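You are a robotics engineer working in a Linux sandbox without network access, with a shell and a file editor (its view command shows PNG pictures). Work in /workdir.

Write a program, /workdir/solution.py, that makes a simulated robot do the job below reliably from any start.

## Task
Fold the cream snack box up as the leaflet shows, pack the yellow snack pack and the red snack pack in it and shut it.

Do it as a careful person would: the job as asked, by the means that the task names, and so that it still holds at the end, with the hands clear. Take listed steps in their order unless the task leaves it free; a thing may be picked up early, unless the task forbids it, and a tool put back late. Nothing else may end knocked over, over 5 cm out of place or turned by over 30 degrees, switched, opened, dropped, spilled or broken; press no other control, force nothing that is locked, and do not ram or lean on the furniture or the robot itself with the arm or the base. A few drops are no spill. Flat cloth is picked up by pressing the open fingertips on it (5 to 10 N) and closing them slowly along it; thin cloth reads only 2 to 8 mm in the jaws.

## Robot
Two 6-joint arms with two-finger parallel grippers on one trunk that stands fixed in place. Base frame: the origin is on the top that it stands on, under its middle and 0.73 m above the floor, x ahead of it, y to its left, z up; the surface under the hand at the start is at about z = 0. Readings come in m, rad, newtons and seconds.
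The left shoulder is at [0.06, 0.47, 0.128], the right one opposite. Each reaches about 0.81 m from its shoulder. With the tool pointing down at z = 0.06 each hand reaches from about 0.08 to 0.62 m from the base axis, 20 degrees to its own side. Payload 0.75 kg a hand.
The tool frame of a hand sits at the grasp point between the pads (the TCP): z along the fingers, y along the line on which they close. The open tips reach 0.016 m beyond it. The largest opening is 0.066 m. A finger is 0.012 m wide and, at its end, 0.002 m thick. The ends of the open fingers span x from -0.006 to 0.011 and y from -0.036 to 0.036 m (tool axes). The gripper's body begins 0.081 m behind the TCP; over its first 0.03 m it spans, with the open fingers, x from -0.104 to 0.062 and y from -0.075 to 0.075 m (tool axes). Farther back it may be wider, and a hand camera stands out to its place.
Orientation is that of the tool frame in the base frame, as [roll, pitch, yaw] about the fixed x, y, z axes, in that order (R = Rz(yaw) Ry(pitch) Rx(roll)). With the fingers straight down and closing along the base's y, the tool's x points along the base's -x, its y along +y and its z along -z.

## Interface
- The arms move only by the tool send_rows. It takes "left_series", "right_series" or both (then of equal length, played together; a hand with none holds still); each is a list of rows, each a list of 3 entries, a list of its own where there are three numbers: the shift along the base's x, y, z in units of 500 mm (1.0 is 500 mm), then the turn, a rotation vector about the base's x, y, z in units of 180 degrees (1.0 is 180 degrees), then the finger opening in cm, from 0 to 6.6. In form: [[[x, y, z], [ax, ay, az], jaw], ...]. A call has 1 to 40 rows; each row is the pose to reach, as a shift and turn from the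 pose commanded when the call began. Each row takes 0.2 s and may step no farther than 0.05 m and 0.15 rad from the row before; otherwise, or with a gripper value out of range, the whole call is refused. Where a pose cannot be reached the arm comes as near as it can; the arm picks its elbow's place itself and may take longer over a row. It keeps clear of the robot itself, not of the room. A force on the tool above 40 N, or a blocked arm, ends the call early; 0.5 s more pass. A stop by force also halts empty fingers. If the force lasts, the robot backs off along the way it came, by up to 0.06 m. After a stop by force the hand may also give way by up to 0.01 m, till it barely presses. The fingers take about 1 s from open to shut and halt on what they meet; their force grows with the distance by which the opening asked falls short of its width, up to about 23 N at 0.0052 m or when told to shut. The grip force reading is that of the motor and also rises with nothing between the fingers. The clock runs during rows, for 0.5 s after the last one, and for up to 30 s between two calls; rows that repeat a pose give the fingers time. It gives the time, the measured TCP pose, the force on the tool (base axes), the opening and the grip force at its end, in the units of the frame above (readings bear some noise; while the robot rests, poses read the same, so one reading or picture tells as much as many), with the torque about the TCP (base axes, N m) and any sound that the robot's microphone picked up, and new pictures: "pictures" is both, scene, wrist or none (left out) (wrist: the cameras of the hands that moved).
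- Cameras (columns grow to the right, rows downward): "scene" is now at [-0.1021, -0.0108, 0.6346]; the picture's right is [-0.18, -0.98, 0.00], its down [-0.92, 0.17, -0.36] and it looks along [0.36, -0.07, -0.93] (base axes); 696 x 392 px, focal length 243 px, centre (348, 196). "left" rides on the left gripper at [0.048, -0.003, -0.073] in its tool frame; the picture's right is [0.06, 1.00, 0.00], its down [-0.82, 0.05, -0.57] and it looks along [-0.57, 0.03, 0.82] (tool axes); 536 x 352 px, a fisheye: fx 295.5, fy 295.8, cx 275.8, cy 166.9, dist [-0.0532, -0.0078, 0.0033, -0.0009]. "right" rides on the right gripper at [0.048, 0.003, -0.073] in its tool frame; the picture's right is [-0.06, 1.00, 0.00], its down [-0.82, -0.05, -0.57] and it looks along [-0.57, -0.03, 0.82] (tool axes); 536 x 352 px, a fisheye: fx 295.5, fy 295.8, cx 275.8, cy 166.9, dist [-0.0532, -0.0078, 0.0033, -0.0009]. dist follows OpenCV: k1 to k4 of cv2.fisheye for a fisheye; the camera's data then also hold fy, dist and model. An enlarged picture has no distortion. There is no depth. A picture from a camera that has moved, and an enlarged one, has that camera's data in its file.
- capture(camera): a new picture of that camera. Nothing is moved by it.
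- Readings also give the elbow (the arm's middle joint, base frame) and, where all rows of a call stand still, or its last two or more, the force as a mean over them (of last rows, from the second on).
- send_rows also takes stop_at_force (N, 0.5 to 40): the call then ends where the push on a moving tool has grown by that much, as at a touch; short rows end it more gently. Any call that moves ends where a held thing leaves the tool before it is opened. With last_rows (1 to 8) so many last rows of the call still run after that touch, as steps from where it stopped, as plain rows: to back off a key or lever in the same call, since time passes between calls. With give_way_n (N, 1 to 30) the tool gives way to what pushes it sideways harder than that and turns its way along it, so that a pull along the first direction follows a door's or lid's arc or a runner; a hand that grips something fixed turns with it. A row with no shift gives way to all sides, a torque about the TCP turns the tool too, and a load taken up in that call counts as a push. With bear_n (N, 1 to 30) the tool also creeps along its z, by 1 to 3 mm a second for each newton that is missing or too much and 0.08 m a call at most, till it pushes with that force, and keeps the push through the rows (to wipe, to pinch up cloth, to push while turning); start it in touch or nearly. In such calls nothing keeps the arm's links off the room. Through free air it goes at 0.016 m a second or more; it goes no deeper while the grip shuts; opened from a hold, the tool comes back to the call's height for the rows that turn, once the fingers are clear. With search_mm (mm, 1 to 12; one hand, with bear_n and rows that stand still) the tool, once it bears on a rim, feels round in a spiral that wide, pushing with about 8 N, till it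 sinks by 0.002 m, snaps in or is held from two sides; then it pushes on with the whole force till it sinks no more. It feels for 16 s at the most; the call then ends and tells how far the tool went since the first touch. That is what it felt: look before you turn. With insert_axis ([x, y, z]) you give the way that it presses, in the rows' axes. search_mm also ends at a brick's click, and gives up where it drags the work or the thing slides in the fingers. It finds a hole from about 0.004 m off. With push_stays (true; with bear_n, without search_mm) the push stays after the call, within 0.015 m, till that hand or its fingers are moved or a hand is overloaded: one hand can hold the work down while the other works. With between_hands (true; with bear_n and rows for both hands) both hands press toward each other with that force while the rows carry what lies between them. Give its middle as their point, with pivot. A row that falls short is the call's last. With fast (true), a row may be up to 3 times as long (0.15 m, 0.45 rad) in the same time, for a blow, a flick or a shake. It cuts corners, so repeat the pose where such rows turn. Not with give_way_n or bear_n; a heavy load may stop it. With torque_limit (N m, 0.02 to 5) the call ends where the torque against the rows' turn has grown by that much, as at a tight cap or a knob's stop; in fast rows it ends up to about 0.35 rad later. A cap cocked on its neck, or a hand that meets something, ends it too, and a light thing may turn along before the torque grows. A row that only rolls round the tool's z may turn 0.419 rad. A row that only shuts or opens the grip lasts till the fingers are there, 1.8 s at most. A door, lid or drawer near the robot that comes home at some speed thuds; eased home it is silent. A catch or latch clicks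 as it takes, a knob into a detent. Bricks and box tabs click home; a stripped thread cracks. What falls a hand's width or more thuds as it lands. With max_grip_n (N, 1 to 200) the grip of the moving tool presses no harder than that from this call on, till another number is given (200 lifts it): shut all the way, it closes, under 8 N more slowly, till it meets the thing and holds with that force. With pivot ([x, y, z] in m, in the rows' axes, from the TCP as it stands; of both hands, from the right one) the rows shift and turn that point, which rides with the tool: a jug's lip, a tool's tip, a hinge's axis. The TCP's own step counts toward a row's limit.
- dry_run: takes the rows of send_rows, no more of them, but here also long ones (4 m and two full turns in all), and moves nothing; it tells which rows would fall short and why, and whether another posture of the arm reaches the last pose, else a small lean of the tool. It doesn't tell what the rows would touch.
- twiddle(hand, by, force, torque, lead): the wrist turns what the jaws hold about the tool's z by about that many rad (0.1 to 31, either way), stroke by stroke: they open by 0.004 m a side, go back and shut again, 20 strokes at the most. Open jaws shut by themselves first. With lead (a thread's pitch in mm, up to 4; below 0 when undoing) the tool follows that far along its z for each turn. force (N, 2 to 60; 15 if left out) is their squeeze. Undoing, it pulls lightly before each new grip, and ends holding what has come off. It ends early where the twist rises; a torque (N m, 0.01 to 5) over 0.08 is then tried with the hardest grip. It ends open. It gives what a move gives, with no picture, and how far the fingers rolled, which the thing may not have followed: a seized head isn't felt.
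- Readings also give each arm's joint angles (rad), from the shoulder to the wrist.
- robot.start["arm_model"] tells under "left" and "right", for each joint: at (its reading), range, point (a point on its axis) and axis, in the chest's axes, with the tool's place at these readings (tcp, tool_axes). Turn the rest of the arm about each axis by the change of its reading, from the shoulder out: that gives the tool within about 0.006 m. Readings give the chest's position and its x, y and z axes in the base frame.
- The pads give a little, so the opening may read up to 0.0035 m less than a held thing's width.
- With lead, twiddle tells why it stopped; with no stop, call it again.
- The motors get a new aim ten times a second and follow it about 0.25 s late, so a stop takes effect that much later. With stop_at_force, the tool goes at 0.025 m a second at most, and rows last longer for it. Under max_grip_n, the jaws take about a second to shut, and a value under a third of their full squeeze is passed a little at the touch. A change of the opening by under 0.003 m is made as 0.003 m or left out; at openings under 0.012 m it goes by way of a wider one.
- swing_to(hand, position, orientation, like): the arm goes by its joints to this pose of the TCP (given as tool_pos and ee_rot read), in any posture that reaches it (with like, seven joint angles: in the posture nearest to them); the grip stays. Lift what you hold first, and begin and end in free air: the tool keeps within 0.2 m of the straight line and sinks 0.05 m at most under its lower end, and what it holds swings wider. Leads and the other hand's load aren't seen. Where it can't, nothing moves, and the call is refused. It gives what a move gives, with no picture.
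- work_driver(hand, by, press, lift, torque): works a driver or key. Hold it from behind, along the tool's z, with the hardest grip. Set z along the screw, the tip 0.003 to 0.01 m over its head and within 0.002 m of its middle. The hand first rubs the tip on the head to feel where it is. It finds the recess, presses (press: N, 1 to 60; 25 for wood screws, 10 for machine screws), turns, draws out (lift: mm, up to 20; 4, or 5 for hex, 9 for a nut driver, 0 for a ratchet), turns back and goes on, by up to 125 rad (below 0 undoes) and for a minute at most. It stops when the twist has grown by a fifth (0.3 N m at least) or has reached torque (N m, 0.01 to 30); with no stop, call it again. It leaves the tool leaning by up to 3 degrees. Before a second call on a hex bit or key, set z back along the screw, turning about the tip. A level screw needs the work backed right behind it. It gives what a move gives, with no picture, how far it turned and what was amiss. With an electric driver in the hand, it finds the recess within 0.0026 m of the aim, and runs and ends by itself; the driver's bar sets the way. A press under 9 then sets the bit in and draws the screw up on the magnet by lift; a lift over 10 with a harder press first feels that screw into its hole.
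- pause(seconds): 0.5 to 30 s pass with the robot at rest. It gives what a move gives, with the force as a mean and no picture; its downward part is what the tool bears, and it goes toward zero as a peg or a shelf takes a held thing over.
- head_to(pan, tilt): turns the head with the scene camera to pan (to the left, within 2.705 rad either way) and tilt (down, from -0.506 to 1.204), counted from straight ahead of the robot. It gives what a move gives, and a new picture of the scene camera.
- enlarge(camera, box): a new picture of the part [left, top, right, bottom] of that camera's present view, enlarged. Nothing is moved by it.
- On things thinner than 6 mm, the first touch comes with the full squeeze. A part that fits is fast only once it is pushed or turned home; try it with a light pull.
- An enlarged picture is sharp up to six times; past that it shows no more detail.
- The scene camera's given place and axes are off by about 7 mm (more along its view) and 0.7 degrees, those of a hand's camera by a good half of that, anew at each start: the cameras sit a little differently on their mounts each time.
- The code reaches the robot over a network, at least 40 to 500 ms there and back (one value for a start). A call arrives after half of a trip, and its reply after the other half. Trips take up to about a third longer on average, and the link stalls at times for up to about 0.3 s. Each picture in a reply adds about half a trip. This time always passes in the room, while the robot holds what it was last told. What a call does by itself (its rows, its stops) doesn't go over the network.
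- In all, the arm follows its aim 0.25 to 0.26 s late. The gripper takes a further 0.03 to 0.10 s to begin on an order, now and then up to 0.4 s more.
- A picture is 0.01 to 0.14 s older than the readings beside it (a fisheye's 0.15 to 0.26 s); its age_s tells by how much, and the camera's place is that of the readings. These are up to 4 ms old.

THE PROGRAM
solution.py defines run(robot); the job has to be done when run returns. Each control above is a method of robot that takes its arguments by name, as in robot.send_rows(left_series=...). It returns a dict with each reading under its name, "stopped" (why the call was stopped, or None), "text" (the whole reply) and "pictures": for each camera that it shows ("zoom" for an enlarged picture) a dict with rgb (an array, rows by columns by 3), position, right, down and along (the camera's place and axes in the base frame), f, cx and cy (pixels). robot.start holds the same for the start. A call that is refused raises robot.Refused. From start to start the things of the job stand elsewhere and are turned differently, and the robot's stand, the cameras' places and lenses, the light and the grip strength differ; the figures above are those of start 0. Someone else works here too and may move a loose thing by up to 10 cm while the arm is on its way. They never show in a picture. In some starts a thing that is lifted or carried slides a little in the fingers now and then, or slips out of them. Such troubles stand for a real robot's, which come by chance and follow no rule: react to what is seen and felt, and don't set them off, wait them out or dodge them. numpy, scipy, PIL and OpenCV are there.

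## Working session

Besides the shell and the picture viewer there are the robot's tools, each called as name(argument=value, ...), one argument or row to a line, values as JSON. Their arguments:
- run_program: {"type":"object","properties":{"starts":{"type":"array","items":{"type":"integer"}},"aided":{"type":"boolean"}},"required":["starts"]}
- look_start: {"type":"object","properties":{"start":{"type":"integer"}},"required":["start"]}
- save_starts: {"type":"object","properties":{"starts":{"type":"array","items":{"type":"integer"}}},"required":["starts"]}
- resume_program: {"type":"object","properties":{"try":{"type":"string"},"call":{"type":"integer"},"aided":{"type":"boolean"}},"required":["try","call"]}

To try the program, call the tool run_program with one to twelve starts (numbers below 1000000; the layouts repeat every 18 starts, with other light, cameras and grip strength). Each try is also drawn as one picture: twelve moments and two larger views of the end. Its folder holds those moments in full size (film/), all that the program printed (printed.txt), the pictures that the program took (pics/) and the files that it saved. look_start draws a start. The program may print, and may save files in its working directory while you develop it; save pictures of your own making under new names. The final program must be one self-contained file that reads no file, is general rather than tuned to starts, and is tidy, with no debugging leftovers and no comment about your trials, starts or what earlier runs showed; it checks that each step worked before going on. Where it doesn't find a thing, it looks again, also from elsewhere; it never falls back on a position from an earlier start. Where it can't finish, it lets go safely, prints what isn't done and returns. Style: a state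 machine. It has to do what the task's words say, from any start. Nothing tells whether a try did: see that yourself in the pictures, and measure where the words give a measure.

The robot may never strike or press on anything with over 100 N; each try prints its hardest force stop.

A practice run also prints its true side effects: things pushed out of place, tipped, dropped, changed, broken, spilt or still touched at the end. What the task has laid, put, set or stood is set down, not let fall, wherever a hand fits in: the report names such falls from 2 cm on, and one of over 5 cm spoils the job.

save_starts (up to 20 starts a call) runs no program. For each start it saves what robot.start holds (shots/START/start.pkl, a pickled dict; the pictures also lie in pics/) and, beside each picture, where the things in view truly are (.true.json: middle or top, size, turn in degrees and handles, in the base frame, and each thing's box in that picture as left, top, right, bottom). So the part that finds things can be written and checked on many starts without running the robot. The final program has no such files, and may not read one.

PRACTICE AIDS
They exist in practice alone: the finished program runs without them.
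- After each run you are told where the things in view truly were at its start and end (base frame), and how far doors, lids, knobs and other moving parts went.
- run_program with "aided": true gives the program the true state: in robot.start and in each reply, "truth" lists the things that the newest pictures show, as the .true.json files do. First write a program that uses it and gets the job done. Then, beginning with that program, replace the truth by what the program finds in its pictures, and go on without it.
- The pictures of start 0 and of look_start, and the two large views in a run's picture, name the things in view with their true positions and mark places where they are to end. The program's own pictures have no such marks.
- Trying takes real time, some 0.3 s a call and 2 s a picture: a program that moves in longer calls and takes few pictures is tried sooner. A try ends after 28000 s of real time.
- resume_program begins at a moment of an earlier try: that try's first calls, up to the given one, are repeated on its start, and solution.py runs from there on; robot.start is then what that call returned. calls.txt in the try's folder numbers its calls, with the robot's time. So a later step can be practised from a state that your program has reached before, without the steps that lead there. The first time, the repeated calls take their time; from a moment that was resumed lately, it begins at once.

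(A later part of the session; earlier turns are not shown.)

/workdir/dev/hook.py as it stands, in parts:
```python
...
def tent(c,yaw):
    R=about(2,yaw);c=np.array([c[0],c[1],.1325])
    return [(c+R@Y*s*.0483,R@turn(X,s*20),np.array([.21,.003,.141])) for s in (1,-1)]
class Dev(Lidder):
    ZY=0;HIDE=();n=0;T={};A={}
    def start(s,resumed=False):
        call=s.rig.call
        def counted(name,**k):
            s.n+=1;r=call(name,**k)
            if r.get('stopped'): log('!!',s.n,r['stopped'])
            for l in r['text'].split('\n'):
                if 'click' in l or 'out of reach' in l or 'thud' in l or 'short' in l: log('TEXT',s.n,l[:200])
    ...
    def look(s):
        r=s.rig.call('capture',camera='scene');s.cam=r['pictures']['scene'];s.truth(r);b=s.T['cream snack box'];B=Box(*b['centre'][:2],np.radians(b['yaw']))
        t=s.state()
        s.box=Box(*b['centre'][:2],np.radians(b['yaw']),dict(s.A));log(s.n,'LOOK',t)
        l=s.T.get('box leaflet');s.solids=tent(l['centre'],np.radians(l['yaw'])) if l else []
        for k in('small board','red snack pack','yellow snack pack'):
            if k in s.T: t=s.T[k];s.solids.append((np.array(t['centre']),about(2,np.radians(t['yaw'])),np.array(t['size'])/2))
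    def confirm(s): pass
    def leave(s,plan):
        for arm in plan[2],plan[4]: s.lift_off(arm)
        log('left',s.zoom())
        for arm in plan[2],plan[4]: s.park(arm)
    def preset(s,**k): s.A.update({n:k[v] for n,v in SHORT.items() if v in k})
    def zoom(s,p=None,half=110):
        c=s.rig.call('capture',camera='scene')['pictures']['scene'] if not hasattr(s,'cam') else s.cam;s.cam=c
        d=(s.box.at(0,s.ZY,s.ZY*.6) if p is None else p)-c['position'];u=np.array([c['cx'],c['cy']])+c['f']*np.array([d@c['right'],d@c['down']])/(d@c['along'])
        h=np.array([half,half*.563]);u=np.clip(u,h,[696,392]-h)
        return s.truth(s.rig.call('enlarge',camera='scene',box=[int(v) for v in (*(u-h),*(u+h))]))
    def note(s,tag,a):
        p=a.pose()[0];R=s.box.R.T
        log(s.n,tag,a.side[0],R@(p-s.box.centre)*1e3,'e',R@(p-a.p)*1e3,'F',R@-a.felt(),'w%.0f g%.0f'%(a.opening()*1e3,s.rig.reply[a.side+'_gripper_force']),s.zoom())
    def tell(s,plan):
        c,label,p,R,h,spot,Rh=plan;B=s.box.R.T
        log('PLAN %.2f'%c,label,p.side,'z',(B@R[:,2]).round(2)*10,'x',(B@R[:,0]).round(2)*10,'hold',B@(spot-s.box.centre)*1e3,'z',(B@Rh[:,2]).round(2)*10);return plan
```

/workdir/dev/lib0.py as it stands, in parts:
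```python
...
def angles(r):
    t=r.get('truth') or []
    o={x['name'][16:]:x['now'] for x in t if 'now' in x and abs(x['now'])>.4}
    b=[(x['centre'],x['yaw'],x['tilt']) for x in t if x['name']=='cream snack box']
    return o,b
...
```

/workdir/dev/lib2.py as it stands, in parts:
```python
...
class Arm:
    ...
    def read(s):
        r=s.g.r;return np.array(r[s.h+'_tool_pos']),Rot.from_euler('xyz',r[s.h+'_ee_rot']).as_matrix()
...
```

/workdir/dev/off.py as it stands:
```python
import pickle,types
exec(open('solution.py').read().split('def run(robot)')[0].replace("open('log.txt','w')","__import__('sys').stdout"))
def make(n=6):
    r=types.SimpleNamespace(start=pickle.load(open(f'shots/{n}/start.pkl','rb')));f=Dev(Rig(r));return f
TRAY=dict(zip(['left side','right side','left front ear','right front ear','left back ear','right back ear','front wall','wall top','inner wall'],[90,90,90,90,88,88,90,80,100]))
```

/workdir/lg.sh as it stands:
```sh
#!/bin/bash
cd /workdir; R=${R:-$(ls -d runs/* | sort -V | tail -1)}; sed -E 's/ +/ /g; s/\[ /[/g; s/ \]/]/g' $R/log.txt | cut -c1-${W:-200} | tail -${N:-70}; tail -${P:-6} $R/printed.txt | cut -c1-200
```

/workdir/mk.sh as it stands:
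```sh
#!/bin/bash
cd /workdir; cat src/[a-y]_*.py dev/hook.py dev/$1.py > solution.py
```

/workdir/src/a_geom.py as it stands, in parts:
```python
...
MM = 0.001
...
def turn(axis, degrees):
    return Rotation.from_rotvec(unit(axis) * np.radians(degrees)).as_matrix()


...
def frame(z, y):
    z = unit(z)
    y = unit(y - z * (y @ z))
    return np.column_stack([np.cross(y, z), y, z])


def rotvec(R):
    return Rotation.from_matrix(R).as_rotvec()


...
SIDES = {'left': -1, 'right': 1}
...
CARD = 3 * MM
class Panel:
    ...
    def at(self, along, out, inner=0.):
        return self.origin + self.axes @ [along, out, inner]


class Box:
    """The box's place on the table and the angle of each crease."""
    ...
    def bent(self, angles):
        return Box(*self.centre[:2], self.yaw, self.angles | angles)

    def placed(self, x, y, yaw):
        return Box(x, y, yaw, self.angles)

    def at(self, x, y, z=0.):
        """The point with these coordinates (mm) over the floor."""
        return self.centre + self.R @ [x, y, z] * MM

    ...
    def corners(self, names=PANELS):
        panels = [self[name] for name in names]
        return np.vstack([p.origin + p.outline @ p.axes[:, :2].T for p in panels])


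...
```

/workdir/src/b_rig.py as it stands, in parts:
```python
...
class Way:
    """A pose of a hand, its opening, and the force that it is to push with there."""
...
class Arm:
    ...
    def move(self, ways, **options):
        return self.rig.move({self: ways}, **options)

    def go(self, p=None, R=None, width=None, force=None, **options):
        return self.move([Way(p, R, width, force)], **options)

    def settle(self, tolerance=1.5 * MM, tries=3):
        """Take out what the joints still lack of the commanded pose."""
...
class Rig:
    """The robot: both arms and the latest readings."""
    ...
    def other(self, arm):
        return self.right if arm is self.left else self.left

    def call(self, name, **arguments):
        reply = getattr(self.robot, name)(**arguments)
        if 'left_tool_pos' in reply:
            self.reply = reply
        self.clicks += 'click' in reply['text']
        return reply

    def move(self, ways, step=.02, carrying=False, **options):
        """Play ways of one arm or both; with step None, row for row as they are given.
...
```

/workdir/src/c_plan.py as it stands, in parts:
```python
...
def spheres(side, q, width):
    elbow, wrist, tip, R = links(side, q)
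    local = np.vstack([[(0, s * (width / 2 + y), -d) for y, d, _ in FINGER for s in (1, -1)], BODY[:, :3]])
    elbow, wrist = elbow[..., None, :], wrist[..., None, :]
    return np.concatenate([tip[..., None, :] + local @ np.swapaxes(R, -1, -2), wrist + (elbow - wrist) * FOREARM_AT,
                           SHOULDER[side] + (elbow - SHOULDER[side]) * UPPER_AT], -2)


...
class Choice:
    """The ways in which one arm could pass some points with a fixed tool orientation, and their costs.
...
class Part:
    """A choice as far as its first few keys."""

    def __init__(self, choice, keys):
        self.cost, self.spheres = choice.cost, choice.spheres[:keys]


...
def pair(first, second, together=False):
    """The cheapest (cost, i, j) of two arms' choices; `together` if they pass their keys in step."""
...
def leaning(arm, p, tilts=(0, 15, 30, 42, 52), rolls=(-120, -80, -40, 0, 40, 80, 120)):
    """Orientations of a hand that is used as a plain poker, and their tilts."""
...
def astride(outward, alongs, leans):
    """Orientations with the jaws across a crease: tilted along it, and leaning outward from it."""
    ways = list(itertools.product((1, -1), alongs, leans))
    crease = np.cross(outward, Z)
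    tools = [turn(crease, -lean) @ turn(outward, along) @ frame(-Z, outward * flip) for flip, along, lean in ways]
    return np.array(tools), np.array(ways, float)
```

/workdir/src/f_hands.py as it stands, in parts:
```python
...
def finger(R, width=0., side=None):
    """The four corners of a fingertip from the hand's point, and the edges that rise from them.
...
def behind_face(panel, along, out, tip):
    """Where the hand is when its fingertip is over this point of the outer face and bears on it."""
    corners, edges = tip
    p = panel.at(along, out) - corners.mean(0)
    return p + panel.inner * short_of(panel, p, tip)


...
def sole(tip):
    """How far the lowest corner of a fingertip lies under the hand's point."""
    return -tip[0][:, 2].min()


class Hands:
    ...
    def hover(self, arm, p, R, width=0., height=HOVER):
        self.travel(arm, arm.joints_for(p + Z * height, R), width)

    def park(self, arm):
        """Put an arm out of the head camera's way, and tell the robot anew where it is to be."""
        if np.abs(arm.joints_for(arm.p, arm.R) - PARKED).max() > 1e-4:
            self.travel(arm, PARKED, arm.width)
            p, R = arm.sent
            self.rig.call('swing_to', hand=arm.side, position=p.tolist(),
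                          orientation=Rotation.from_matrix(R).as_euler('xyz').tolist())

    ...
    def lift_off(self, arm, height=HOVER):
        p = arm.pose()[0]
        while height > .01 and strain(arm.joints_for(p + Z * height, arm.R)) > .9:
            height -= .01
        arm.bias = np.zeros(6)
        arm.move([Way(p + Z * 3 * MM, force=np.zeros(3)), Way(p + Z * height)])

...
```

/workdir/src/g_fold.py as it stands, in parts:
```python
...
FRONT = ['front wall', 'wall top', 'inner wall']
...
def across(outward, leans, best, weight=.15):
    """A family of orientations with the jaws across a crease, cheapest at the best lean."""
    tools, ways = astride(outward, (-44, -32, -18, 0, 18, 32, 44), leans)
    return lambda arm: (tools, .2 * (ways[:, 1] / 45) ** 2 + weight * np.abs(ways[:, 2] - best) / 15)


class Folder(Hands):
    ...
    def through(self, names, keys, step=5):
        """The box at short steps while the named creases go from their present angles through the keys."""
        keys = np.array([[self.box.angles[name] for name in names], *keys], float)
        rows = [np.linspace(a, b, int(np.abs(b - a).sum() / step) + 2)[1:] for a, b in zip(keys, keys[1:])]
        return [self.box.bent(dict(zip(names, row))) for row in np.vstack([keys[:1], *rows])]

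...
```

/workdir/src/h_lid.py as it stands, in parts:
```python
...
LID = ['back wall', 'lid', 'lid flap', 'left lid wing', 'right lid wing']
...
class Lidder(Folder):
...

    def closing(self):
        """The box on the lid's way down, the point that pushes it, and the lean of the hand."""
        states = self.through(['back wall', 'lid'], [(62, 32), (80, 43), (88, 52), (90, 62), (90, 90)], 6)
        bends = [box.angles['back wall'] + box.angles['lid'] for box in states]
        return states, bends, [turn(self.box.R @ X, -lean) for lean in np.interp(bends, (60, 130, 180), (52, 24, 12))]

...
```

```bash
cd /workdir
python - <<'E'
s=open('src/h_lid.py').read()
a=s.index("    def closing(")
s=s[:a]
open('src/h_lid.py','w').write(s)
open('src/i_shut.py','w').write('''

# ---------------------------------------------------------------- shutting

TUCK_WIDTH = .043


class Shutter(Lidder):
    def lowering(self):
        """The lid's way down as far as its flap is clear of the front: the box, the fingertip's point, the hand's lean."""
        states = self.through(['back wall', 'lid'], [(66, 30), (84, 39), (90, 46), (90, 56)], 6)
        leans = np.interp([box.angles['back wall'] + box.angles['lid'] for box in states], (60, 135), (56, 40))
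        return [(box, turn(self.box.R @ X, -lean)) for box, lean in zip(states, leans)]

    def clear_behind(self, box, p, gap):
        back = self.box.R @ Y
        return p + back * (((box.corners(LID) - p) @ back).max() + gap)

    def tucking(self):
        """The box, the hand's point, the turn of the jaws and the push, while they carry the flap in astride its crease."""
        stages, now = [], self.box.angles['lid flap']
        for lid, flap, push in ((56, now, 0), (62, now + 6, 0), (68, 85, 5), (70, 98, 8), (71, 109, 11), (76, 109, 11), (82, 109, 11)):
            box = self.box.bent({'back wall': 89, 'lid': lid, 'lid flap': flap})
            low, top = box['lid flap'].at(0, .027, -CARD / 2), box['lid']
            out, inner = (low - top.at(0, 0, -CARD / 2)) @ top.axes[:, 1:]
            high = top.at(0, out - np.sqrt((TUCK_WIDTH - 1.5 * MM) ** 2 - inner ** 2), -CARD / 2)
            line = (high - low) @ self.box.R
            stages.append((box, (low + high) / 2, turn(self.box.R @ X, np.degrees(np.arctan2(line[2], line[1]))),
                           box['lid flap'].inner * push))
        return stages

    def plan_shut(self):
        lowering, tucking, best = self.lowering(), self.tucking(), (np.inf,)
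        pokers = np.array([turn(self.box.R @ Y, tilt) @ turn(Z, roll) @ frame(-Z, Y) for tilt in (0, -20, 20) for roll in range(0, 360, 30)])
        picks = [lowering[i] for i in np.linspace(0, len(lowering) - 1, 4).astype(int)]
        keys = [(behind_face(box['lid'], 0, .085, finger(lean @ pokers[0])) - box['lid'].inner * .004, box, lean) for box, lean in picks]
        keys[0] = (self.clear_behind(self.box, keys[0][0], .022), *keys[0][1:])
        keys.append((self.box.at(0, 96, 30), tucking[-1][0], picks[-1][1]))
        early = [box for box, _ in lowering if box.angles['lid'] <= 46][::-4]
        for pusher in self.rig.arms:
            holder = self.rig.other(pusher)
            push = Choice(pusher, keys, pokers, 0., self.solids, ['lid', 'lid flap', 'back wall'], np.repeat([0, .1, .1], 12))
            tools, cost = across(self.box.R @ Y, (0,), 0)(holder)
            tuck = Choice(holder, [(p + Z * .004, box, lean) for box, p, lean, _ in tucking[::3]], tools, TUCK_WIDTH, self.solids,
                          ['lid', 'lid flap'] + FRONT, 3 * cost)
            cost, k, i = pair(Part(tuck, slice(1)), Part(push, slice(3, 4)))
            for side in SIDES:
                name, p = f'{side} side', self.box.at(94 * SIDES[side], -38, 30)
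                hold = Choice(holder, [(p, box) for box in early], astride(-self.box[name].inner, (-44, -32, 32, 44), (0,))[0], .01,
                              self.solids, [name, 'floor', f'{side} front ear'] + FRONT)
                more, _, j = pair(Part(push, slice(3), i), hold)
                if cost + more < best[0]:
                    best = cost + more, tuck.tools[k], pusher, push.tools[i], holder, p, hold.tools[j]
        return best

    def shut(self, plan):
        _, astraddle, pusher, R, holder, spot, holding = plan
        lowering = self.lowering()
        ways = [Way(behind_face(box['lid'], 0, .085, finger(lean @ R)), lean @ R, 0., box['lid'].inner * 3) for box, lean in lowering]
        start = self.clear_behind(self.box, ways[0].p, .022)
        self.hover(holder, spot, holding, .03)
        self.hover(pusher, start, ways[0].R)
        holder.go(spot)
        holder.settle()
        holder.go(width=0.)
        holder.go(force=-Z * 8)
        pusher.go(start)
        n = sum(box.angles['lid'] <= 46 for box, _ in lowering)
        for part in np.array_split(np.arange(n), 4):
            pusher.move([ways[i] for i in part], step=None)
            self.note('lower', pusher)
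        holder.move([Way(force=np.zeros(3)), Way(width=.02), Way(spot - holding[:, 2] * .07)])
        self.note('let go', pusher)
        pusher.move(ways[n:], step=None)
        self.note('lowered', pusher)
        self.box = lowering[-1][0]
        self.relocate()
        tucking = self.tucking()
        stages = [Way(p, lean @ astraddle, TUCK_WIDTH, force) for _, p, lean, force in tucking]
        self.hover(holder, stages[0].p, stages[0].R, TUCK_WIDTH, .04)
        holder.move(stages[:2], step=.01)
        self.note('astride', holder)
        behind = behind_face(tucking[0][0]['back wall'], 0, .03, finger(pusher.R))
        back = self.box.R @ Y
        pusher.move([Way(pusher.p + Z * .012, force=np.zeros(3)), Way(behind + back * .02 + Z * .06), Way(behind + back * .012), Way(behind)])
        self.note('backed', pusher)
        for way in stages[2:]:
            self.rig.move({holder: [way], pusher: [Way(force=-back * max(way.force @ back - 1.5, 0))]}, step=.005)
            self.note('tuck', holder)
            self.note('   stop', pusher)
        self.rig.move({holder: [Way(holder.p - back * .008, force=np.zeros(3))], pusher: [Way(force=np.zeros(3))]}, step=.003)
        self.note('eased', holder)
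        holder.go(holder.p - holder.R[:, 2] * .04)
        self.note('off', holder)
        pusher.go(pusher.p + back * .015)
        self.leave(plan)

    def press_shut(self):
        p = self.box.at(0, -58, 54)
        choices = [Choice(arm, [(p + Z * .025, self.box)], tools, 0., self.solids, ['lid', 'lid flap'], (ways[:, 0] / 45) ** 2, keep=1)
                   for arm in self.rig.arms for tools, ways in [leaning(arm, p)]]
        choice = min(choices, key=lambda c: c.cost[0])
        arm = choice.arm
        self.hover(arm, p, choice.tools[0])
        arm.move([Way(p + Z * .03), Way(p + Z * sole(finger(arm.R)), force=-Z * 5)], step=.006)
        self.note('pressed', arm)
        self.lift_off(arm)
        self.park(arm)
''')
s=open('src/c_plan.py').read()
s=s.replace('''    """A choice as far as its first few keys."""

    def __init__(self, choice, keys):
        self.cost, self.spheres = choice.cost, choice.spheres[:keys]
''','''    """Some of the keys of a choice, for all its ways or only one."""

    def __init__(self, choice, keys, way=None):
        ways = slice(None) if way is None else slice(way, way + 1)
        self.cost, self.spheres = choice.cost[ways], choice.spheres[keys, ways]
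''')
open('src/c_plan.py','w').write(s)
s=open('dev/hook.py').read()
s=s.replace("class Dev(Lidder)","class Dev(Shutter)").replace("    def confirm(s): pass\n","""    def confirm(s): pass
    def relocate(s):
        s.zoom();b=s.T['cream snack box'];s.box=s.box.placed(*b['centre'][:2],np.radians(b['yaw']))
""").replace("c,label,p,R,h,spot,Rh=plan;","c,label,p,R,h,spot,Rh=plan;label=label if np.ndim(label)<2 else (s.box.R.T@label[:,2]).round(2)*10;")
open('dev/hook.py','w').write(s)
E
cat > dev/e38.py <<'E'
def run(robot):
    f=Dev(Rig(robot));f.preset(LS=90,RS=90,LF=90,RF=90,LB=88,RB=86,F=90,T=80,I=99,B=26,L=21,RW=102,LW=94,P=66);f.start(True)
    f.HIDE='LF RF F T I LS RS LW RW'.split();f.ZY=20
    f.shut(f.tell(f.plan_shut()));f.look()
    if f.box.angles['lid']>72: f.press_shut();f.look();f.rig.call('pause',seconds=30);f.look()
E
./mk.sh e38; cat > dev/o2.py <<'E'
exec(open('dev/off.py').read())
f=make(6);f.solids=tent((.461,-.215),np.radians(-86))
for x,y,yaw in ((.209,-.061,190),(.2,-.03,190),(.2,-.06,200),(.19,-.06,170),(.19,-.1,210),(.19,-.06,140)):
    f.box=Box(x,y,np.radians(yaw),TRAY|{'back wall':26,'lid':21,'right lid wing':102,'left lid wing':94,'lid flap':66})
    print(x,y,yaw,end=' ');f.tell(f.plan_shut())
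for b,p,R,F in f.tucking(): print(f.box.R.T@(p-f.box.centre)*1e3,np.degrees(rotvec(R)@f.box.R@X),f.box.R.T@F)
E
python dev/o2.py
```

```text
0.209 -0.061 190 PLAN 1.78 [ 3.1  0.  -9.5] right z [  0.   0. -10.] x [ 3.4 -9.4  0. ] hold [-94. -38.  30.] z [-0.   6.9 -7.2]
0.2 -0.03 190 PLAN 1.78 [ 3.1  0.  -9.5] right z [  0.   0. -10.] x [ 3.4 -9.4  0. ] hold [-94. -38.  30.] z [-0.   6.9 -7.2]
0.2 -0.06 200 PLAN 5.62 [  0.   0. -10.] right z [  0.   0. -10.] x [7.7 6.4 0. ] hold [-94. -38.  30.] z [-0.   5.3 -8.5]
0.19 -0.06 170 PLAN 12.65 [  0.   0. -10.] right z [ 3.4 -0.  -9.4] x [ 8.8 -3.4  3.2] hold [-94. -38.  30.] z [ 0.   6.9 -7.2]
0.19 -0.1 210 PLAN 5.50 [ 3.1  0.  -9.5] right z [-3.4  0.  -9.4] x [ 4.7 -8.7 -1.7] hold [-94. -38.  30.] z [-0.   6.9 -7.2]
0.19 -0.06 140 PLAN 0.62 [-3.1 -0.  -9.5] right z [-3.4 -0.  -9.4] x [-6.   7.7  2.2] hold [ 94. -38.  30.] z [ 0.   6.9 -7.2]
[ -0.  -49.4 134.6] 3.009936745252239 [0. 0. 0.]
[ -0.  -55.7 118.3] 11.070892543817934 [0. 0. 0.]
[  0.  -57.2 100.2] 19.93130743346018 [-0.   4.4 -2.3]
[ -0.  -53.2  92.9] 22.270670830187864 [-0.   7.8 -1.8]
[  0.  -48.5  89. ] 21.53433638494112 [-0.  11.  -0.2]
[ -0.  -51.2  77. ] 26.534336384941096 [ 0.  11.   0.8]
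[ -0.  -53.   62.3] 32.534336384941135 [ 0.  10.8  1.9]
```

resume_program(
  try="067_start6",
  call=798,
  aided=true,
)

```text
start 6: the program ran to its end; ended at 1491 s after 64 calls; force stops 0; side effects: none; picture: runs/070_start6/film.png
truly, at the start (base frame, m): cream snack box middle [0.135, -0.14, 0.002], turned -180.0 degrees; yellow snack pack middle [0.164, 0.227, 0.02], turned -94.0 degrees; cream snack box inside top [0.135, -0.142, 0.003], turned -180.0 degrees; red snack pack middle [0.16, 0.133, 0.02], turned -90.0 degrees; box leaflet middle [0.461, -0.215, 0.133], turned -86.0 degrees; cream snack box left side middle [0.255, -0.139, 0.002], turned to 0.0 degrees (shut 90.0, open 0.0); cream snack box left back ear middle [0.255, -0.251, 0.002], turned to 0.0 degrees (shut 90.0, open 0.0); cream snack box left front ear middle [0.254, -0.027, 0.002], turned to -0.0 degrees (shut 90.0, open 0.0); small board middle [0.162, 0.18, 0.005], turned -92.0 degrees; cream snack box back wall middle [0.135, -0.252, 0.002], turned to -0.0 degrees (shut 90.0, open 0.0); cream snack box front wall middle [0.135, -0.028, 0.002], turned to -0.0 degrees (shut 90.0, open 0.0); cream snack box inner wall middle [0.134, 0.03, 0.002], turned to -0.0 degrees (shut 90.0, open 0.0); cream snack box left lid wing middle [0.245, -0.362, 0.002], turned to 0.0 degrees (shut 90.0, open 0.0); cream snack box wall top middle [0.135, 0.001, 0.002], turned to -0.0 degrees (shut 90.0, open 0.0); cream snack box lid middle [0.136, -0.359, 0.002], turned to 0.0 degrees (shut 90.0, open 0.0); cream snack box right side middle [0.015, -0.14, 0.002], turned to 0.0 degrees (shut 90.0, open 0.0)
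truly, at the end (base frame, m): cream snack box middle [0.209, -0.012, 0.002], turned -173.0 degrees; yellow snack pack middle [0.164, 0.227, 0.02], turned -94.0 degrees; cream snack box inside top [0.209, -0.014, 0.003], turned -173.0 degrees; red snack pack middle [0.16, 0.133, 0.02], turned -90.0 degrees; box leaflet middle [0.461, -0.215, 0.133], turned -86.0 degrees; cream snack box lid flap middle [0.223, -0.124, 0.209], turned to 71.9 degrees (shut 90.0, open 0.0); cream snack box left lid wing middle [0.31, -0.108, 0.125], turned to 93.6 degrees (shut 90.0, open 0.0); cream snack box lid middle [0.225, -0.138, 0.12], turned to 39.7 degrees (shut 90.0, open 0.0)
truly, parts that move: cream snack box left side turns from 90 (shut) to 0 (open) degrees: 0 at the start, 0 to 89.4 on the way, 89.3 at the end; cream snack box left back ear turns from 90 (shut) to 0 (open) degrees: 0 at the start, 0 to 90 on the way, 88.6 at the end; cream snack box left front ear turns from 90 (shut) to 0 (open) degrees: -0 at the start, -0 to 89.6 on the way, 89.6 at the end; cream snack box back wall turns from 90 (shut) to 0 (open) degrees: -0 at the start, -0 to 90.5 on the way, 47 at the end; cream snack box front wall turns from 90 (shut) to 0 (open) degrees: -0 at the start, -0 to 89.5 on the way, 89.5 at the end; cream snack box inner wall turns from 90 (shut) to 0 (open) degrees: -0 at the start, -0 to 99.7 on the way, 99.5 at the end; cream snack box left lid wing turns from 90 (shut) to 0 (open) degrees: 0 at the start, 0 to 93.7 on the way, 93.6 at the end; cream snack box wall top turns from 90 (shut) to 0 (open) degrees: -0 at the start, -0 to 79.5 on the way, 79.5 at the end
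```

```bash
cd /workdir && ./lg.sh
```

```text
1 LOOK LS90 RS90 LF90 RF90 LB88 RB86 F90 T80 I99 B26 L21 P66 LW94 RW102 @209,-61,2 -170/0
6 LOOK LS90 RS90 LF90 RF90 LB88 RB86 F90 T80 I99 B26 L21 P66 LW94 RW102 @209,-61,2 -170/0
PLAN 1.79 [3.1 0. -9.5] right z [0. 0. -10.] x [3.4 -9.4 0.] hold [-94. -38. 30.] z [-0. 6.9 -7.2]
16 lower r [1.1 158.3 113.6] e [1.1 -2.4 0.1] F [-0.3 -0.7 1.6] w0 g18 LB88 RB87 B44 L21 P66 @207,-52,2 -174/0
18 lower r [0.5 102.3 134.7] e [0.5 -1.3 1.5] F [-2.1 -2.4 0.3] w0 g18 LB88 RB88 B65 L28 P66 @207,-52,2 -173/0
20 lower r [1.4 58. 130.] e [1.4 -0.9 1.3] F [-1.2 -1.8 0.1] w0 g18 LB89 RB89 B80 L33 P66 @208,-52,2 -173/0
22 lower r [-0.6 26.8 113.9] e [-0.6 0. 1.] F [-1.4 -2.6 0.1] w0 g18 LB90 RB90 B90 L40 P66 @208,-52,2 -173/0
24 let go r [-0.4 25.7 113.9] e [-0.4 -1.1 0.9] F [-0.7 -1.3 -1.] w0 g18 LB90 RB90 B90 L38 P66 @205,-45,2 -171/0
26 lowered r [-1.3 15.9 104.1] e [-1.3 -1.4 2.3] F [-1.4 -1. -1.2] w0 g18 LB90 RB90 B90 L45 P66 @205,-43,2 -171/0
32 astride l [1.1 -53.9 119.8] e [1.1 1.8 1.5] F [-0.4 -3.3 -0.4] w43 g0 LB90 RB90 B90 L60 P69 @204,-44,2 -171/0
34 backed r [-1.7 95.4 32.5] e [-1.7 1.9 1.1] F [-1.9 -2.6 -0.8] w0 g18 LB90 RB90 B90 L59 P71 @204,-43,2 -171/0
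36 tuck l [0.8 -55.2 100.1] e [0.8 2. -0.1] F [1. -1.7 -1.2] w44 g0 LB90 RB90 B90 L65 P90 @204,-41,2 -171/0
37 stop r [-3.1 93. 33.8] e [-3.1 -0.5 2.4] F [-1.9 -3.7 -0.3] w0 g18 LB90 RB90 B90 L65 P90 @204,-41,2 -171/0
39 tuck l [0.6 -49.5 96.] e [0.6 3.7 3.2] F [0.4 0.5 -1.7] w44 g0 LB90 RB90 B90 L66 P105 @204,-40,2 -171/0
40 stop r [-3.5 92.4 34.5] e [-3.5 -1.1 3.1] F [-2.3 -4.4 -1.6] w0 g18 LB90 RB90 B90 L66 P105 @204,-40,2 -171/0
42 tuck l [-1. -43.5 94.7] e [-1. 5.1 5.7] F [-0.3 7.3 -0.4] w44 g1 LB90 RB90 B90 L66 P122 @205,-38,2 -172/0
43 stop r [-2.1 89.8 35.1] e [-2.1 -3.8 3.7] F [-1.5 -5.6 -1.3] w0 g18 LB90 RB90 B90 L66 P122 @205,-38,2 -172/0
45 tuck l [0.4 -42.9 85.3] e [0.4 8.3 8.4] F [-0.6 -0.5 -1.] w43 g1 LB90 RB90 B90 L67 P126 @204,-36,2 -172/0
46 stop r [-1. 87.6 36.] e [-1. -5.9 4.7] F [-0.7 -1.8 0.6] w0 g18 LB90 RB90 B90 L67 P126 @204,-36,2 -172/0
48 tuck l [1.2 -44.2 72.2] e [1.2 8.8 9.9] F [0.3 -1.1 -1.3] w44 g1 LB90 RB90 B90 L73 P128 @204,-35,2 -172/0
49 stop r [-1.2 87.5 36.1] e [-1.2 -6. 4.8] F [-0.8 -3.8 -0.6] w0 g18 LB90 RB90 B90 L73 P128 @204,-35,2 -172/0
51 eased l [0.4 -58.8 64.6] e [0.4 2.2 2.3] F [0.9 -3.6 -1.1] w43 g3 LB90 RB90 B90 L77 P126 @202,-24,2 -172/0
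53 off l [-12.2 -80.1 94.8] e [0.2 1.6 0.5] F [1.3 -2.5 -0.5] w42 g0 LB89 RB90 B88 L69 P92 @208,-17,2 -173/0
left LB89 RB87 B47 L40 P72 @209,-12,2 -173/0
64 LOOK LB89 RB87 B47 L40 P72 @209,-12,2 -173/0
```

```bash
cd /workdir && python - <<'E'
s=open('src/i_shut.py').read()
a=s.index("    def tucking(");b=s.index("    def plan_shut(")
s=s[:a]+'''    def tucking(self):
        """The box, the hand's point, the turn of the jaws, their opening and their push, astride the flap's crease."""
        stages, now, across = [], self.box.angles['lid flap'], self.box.R @ X
        for lid, flap, push in ((56, now, 0), (62, now + 4, 0), (68, 85, 3), (70, 106, 6), (81, 106, 6)):
            box = self.box.bent({'back wall': 90, 'lid': lid, 'lid flap': flap})
            low, top = box['lid flap'].at(0, .025, -CARD / 2), box['lid']
            out, inner = (low - top.at(0, 0, -CARD / 2)) @ top.axes[:, 1:]
            out -= np.sqrt((TUCK_WIDTH - 1.5 * MM) ** 2 - inner ** 2)
            high = top.at(0, out, -CARD / 2)
            line = (high - low) @ self.box.R
            stages.append((box, (low + high) / 2, turn(across, np.degrees(np.arctan2(line[2], line[1]))), TUCK_WIDTH,
                           box['lid flap'].inner * push - Z * min(push, 1.5)))
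        for lid, press in (82, 2), (90, 5):
            box, lean = self.box.bent({'back wall': 90, 'lid': lid, 'lid flap': 90}), turn(across, 10)
            stages.append((box, box['lid'].at(0, out + .002, -CARD / 2) - lean @ self.box.R @ Y * .032, lean, .064, -Z * press))
        return stages

'''+s[b:]
s=s.replace("for box, p, lean, _ in tucking[::3]]","for box, p, lean, *_ in tucking[:5:2]]").replace("tucking[-1][0], picks","tucking[4][0], picks")
s=s.replace("TUCK_WIDTH, force) for _, p, lean, force in tucking]","width, force) for _, p, lean, width, force in tucking]")
a=s.index("        for way in stages[2:]:");b=s.index("    def press_shut(")
s=s[:a]+'''        for i, way in enumerate(stages[2:]):
            self.rig.move({holder: [way], pusher: [Way(force=-back * max(way.force @ back - 1.5, 0))]}, step=.005)
            self.note('tuck', holder)
            if i in (1, 2):
                pusher.settle()
                holder.settle()
                self.note('   settled', holder)
                self.note('   stop', pusher)
        pusher.go(pusher.p + back * .015)
        self.note('unbacked', holder)
        self.leave(plan)

'''+s[b:]
open('src/i_shut.py','w').write(s)
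E
./mk.sh e38
```

```text
(no output)
```

resume_program(
  try="067_start6",
  call=798,
  aided=true,
)

```text
start 6: the program crashed; ended at 1464 s after 34 calls; force stops 1, the hardest at 43 N; side effects: order box lid is still touched; order box flap is still touched; picture: runs/071_start6/film.png
truly, at the start (base frame, m): cream snack box middle [0.135, -0.14, 0.002], turned -180.0 degrees; yellow snack pack middle [0.164, 0.227, 0.02], turned -94.0 degrees; cream snack box inside top [0.135, -0.142, 0.003], turned -180.0 degrees; red snack pack middle [0.16, 0.133, 0.02], turned -90.0 degrees; box leaflet middle [0.461, -0.215, 0.133], turned -86.0 degrees; cream snack box left side middle [0.255, -0.139, 0.002], turned to 0.0 degrees (shut 90.0, open 0.0); cream snack box left back ear middle [0.255, -0.251, 0.002], turned to 0.0 degrees (shut 90.0, open 0.0); cream snack box left front ear middle [0.254, -0.027, 0.002], turned to -0.0 degrees (shut 90.0, open 0.0); small board middle [0.162, 0.18, 0.005], turned -92.0 degrees; cream snack box back wall middle [0.135, -0.252, 0.002], turned to -0.0 degrees (shut 90.0, open 0.0); cream snack box front wall middle [0.135, -0.028, 0.002], turned to -0.0 degrees (shut 90.0, open 0.0); cream snack box inner wall middle [0.134, 0.03, 0.002], turned to -0.0 degrees (shut 90.0, open 0.0); cream snack box left lid wing middle [0.245, -0.362, 0.002], turned to 0.0 degrees (shut 90.0, open 0.0); cream snack box wall top middle [0.135, 0.001, 0.002], turned to -0.0 degrees (shut 90.0, open 0.0); cream snack box lid middle [0.136, -0.359, 0.002], turned to 0.0 degrees (shut 90.0, open 0.0); cream snack box right side middle [0.015, -0.14, 0.002], turned to 0.0 degrees (shut 90.0, open 0.0)
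truly, at the end (base frame, m): cream snack box middle [0.218, -0.051, 0.002], turned -172.0 degrees; yellow snack pack middle [0.164, 0.227, 0.02], turned -94.0 degrees; red snack pack middle [0.16, 0.133, 0.02], turned -90.0 degrees; cream snack box lid flap middle [0.21, 0.006, 0.118], turned to 100.3 degrees (shut 90.0, open 0.0); cream snack box back wall middle [0.231, -0.138, 0.027], turned to 87.2 degrees (shut 90.0, open 0.0); cream snack box lid middle [0.221, -0.071, 0.095], turned to 61.4 degrees (shut 90.0, open 0.0); cream snack box right back ear middle [0.166, -0.144, 0.027], turned to 89.5 degrees (shut 90.0, open 0.0); cream snack box wall top middle [0.206, 0.031, 0.053], turned to 79.5 degrees (shut 90.0, open 0.0); cream snack box inner wall middle [0.207, 0.027, 0.029], turned to 99.5 degrees (shut 90.0, open 0.0); cream snack box front wall middle [0.206, 0.034, 0.027], turned to 89.5 degrees (shut 90.0, open 0.0); cream snack box right lid wing middle [0.135, -0.07, 0.08], turned to 101.5 degrees (shut 90.0, open 0.0); cream snack box right front ear middle [0.142, 0.022, 0.027], turned to 89.6 degrees (shut 90.0, open 0.0); cream snack box left side middle [0.312, -0.038, 0.027], turned to 89.0 degrees (shut 90.0, open 0.0); cream snack box right side middle [0.125, -0.065, 0.027], turned to 90.4 degrees (shut 90.0, open 0.0); small board middle [0.162, 0.18, 0.005], turned -92.0 degrees; box leaflet middle [0.461, -0.215, 0.133], turned -86.0 degrees
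truly, parts that move: cream snack box left side turns from 90 (shut) to 0 (open) degrees: 0 at the start, 0 to 89.5 on the way, 89 at the end; cream snack box left back ear turns from 90 (shut) to 0 (open) degrees: 0 at the start, 0 to 90.6 on the way, 89.4 at the end; cream snack box left front ear turns from 90 (shut) to 0 (open) degrees: -0 at the start, -0 to 89.6 on the way, 89.6 at the end; cream snack box back wall turns from 90 (shut) to 0 (open) degrees: -0 at the start, -0 to 90.5 on the way, 87.2 at the end; cream snack box front wall turns from 90 (shut) to 0 (open) degrees: -0 at the start, -0 to 89.5 on the way, 89.5 at the end; cream snack box inner wall turns from 90 (shut) to 0 (open) degrees: -0 at the start, -0 to 99.7 on the way, 99.5 at the end; cream snack box left lid wing turns from 90 (shut) to 0 (open) degrees: 0 at the start, 0 to 93.7 on the way, 93.6 at the end; cream snack box wall top turns from 90 (shut) to 0 (open) degrees: -0 at the start, -0 to 79.5 on the way, 79.5 at the end
Traceback (most recent call last):
  File "solution.py", line 1203, in run
    f.shut(f.tell(f.plan_shut()));f.look()
    ~~~~~~^^^^^^^^^^^^^^^^^^^^^^^
  File "solution.py", line 1109, in shut
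    pusher.move([Way(pusher.p + Z * .012, force=np.zeros(3)), Way(behind + back * .02 + Z * .06), Way(behind + back * .012), Way(behind)])
    ~~~~~~~~~~~^^^^^^^^^^^^^^^^^^^^^^^^^^^^^^^^^^^^^^^^^^^^^^^^^^^^^^^^^^^^^^^^^^^^^^^^^^^^^^^^^^^^^^^^^^^^^^^^^^^^^^^^^^^^^^^^^^^^^^^^^^^
  File "solution.py", line 282, in move
    return self.rig.move({self: ways}, **options)
           ~~~~~~~~~~~~~^^^^^^^^^^^^^^^^^^^^^^^^^
  File "solution.py", line 344, in move
    raise Retry(stop)
<run_path>.Retry: stopped in row 10 (right hand): the force on the tool passed its limit at 43 N (the readings are from after the stop); the commanded pose is now the measured one
```

```bash
cd /workdir && ./lg.sh
```

```text
1 LOOK LS90 RS90 LF90 RF90 LB88 RB86 F90 T80 I99 B26 L21 P66 LW94 RW102 @209,-61,2 -170/0
6 LOOK LS90 RS90 LF90 RF90 LB88 RB86 F90 T80 I99 B26 L21 P66 LW94 RW102 @209,-61,2 -170/0
PLAN 1.73 [0. 0. -10.] right z [0. 0. -10.] x [6.4 7.7 0.] hold [-94. -38. 30.] z [-0. 6.9 -7.2]
17 lower r [0.4 159. 114.8] e [0.4 -1.4 1.3] F [-0. -0.7 1.6] w0 g18 LB88 RB87 B42 L22 P66 @209,-51,2 -173/0
19 lower r [0.8 103. 134.9] e [0.8 -0.4 1.8] F [-1.9 -1.8 0.7] w0 g18 LB88 RB88 B63 L27 P66 @209,-51,2 -173/0
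21 lower r [0.8 57.8 129.5] e [0.8 -1. 0.8] F [-0.8 -1.5 0.1] w0 g18 LB89 RB89 B79 L32 P66 @210,-51,2 -173/0
23 lower r [-3.5 32.2 122.] e [-3.5 5.4 9.1] F [-7.8 -18.2 -15.1] w0 g18 LB91 RB90 B90 L30 P72 @213,-46,1 -175/0
25 let go r [-0.8 26.1 114.7] e [-0.8 -0.7 1.8] F [-0.9 -0.9 -1.2] w0 g18 LB89 RB89 B86 L35 P64 @207,-34,2 -172/0
27 lowered r [-0.5 17.8 102.8] e [-0.5 0.5 1.] F [-1.6 -2. -1.4] w0 g18 LB90 RB90 B90 L40 P64 @206,-34,2 -172/0
32 astride l [1.2 -54.9 117.8] e [1.2 1.7 1.3] F [1.3 -3.7 -0.6] w43 g0 LB90 RB90 B90 L60 P71 @211,-69,2 -172/0
!! 34 stopped in row 10 (right hand): the force on the tool passed its limit at 43 N (the readings are from after the stop); the commanded pose is now the measured one
  File "solution.py", line 282, in move
    return self.rig.move({self: ways}, **options)
           ~~~~~~~~~~~~~^^^^^^^^^^^^^^^^^^^^^^^^^
  File "solution.py", line 344, in move
    raise Retry(stop)
<run_path>.Retry: stopped in row 10 (right hand): the force on the tool passed its limit at 43 N (the readings are from after the stop); the commanded pose is now the measured one
```

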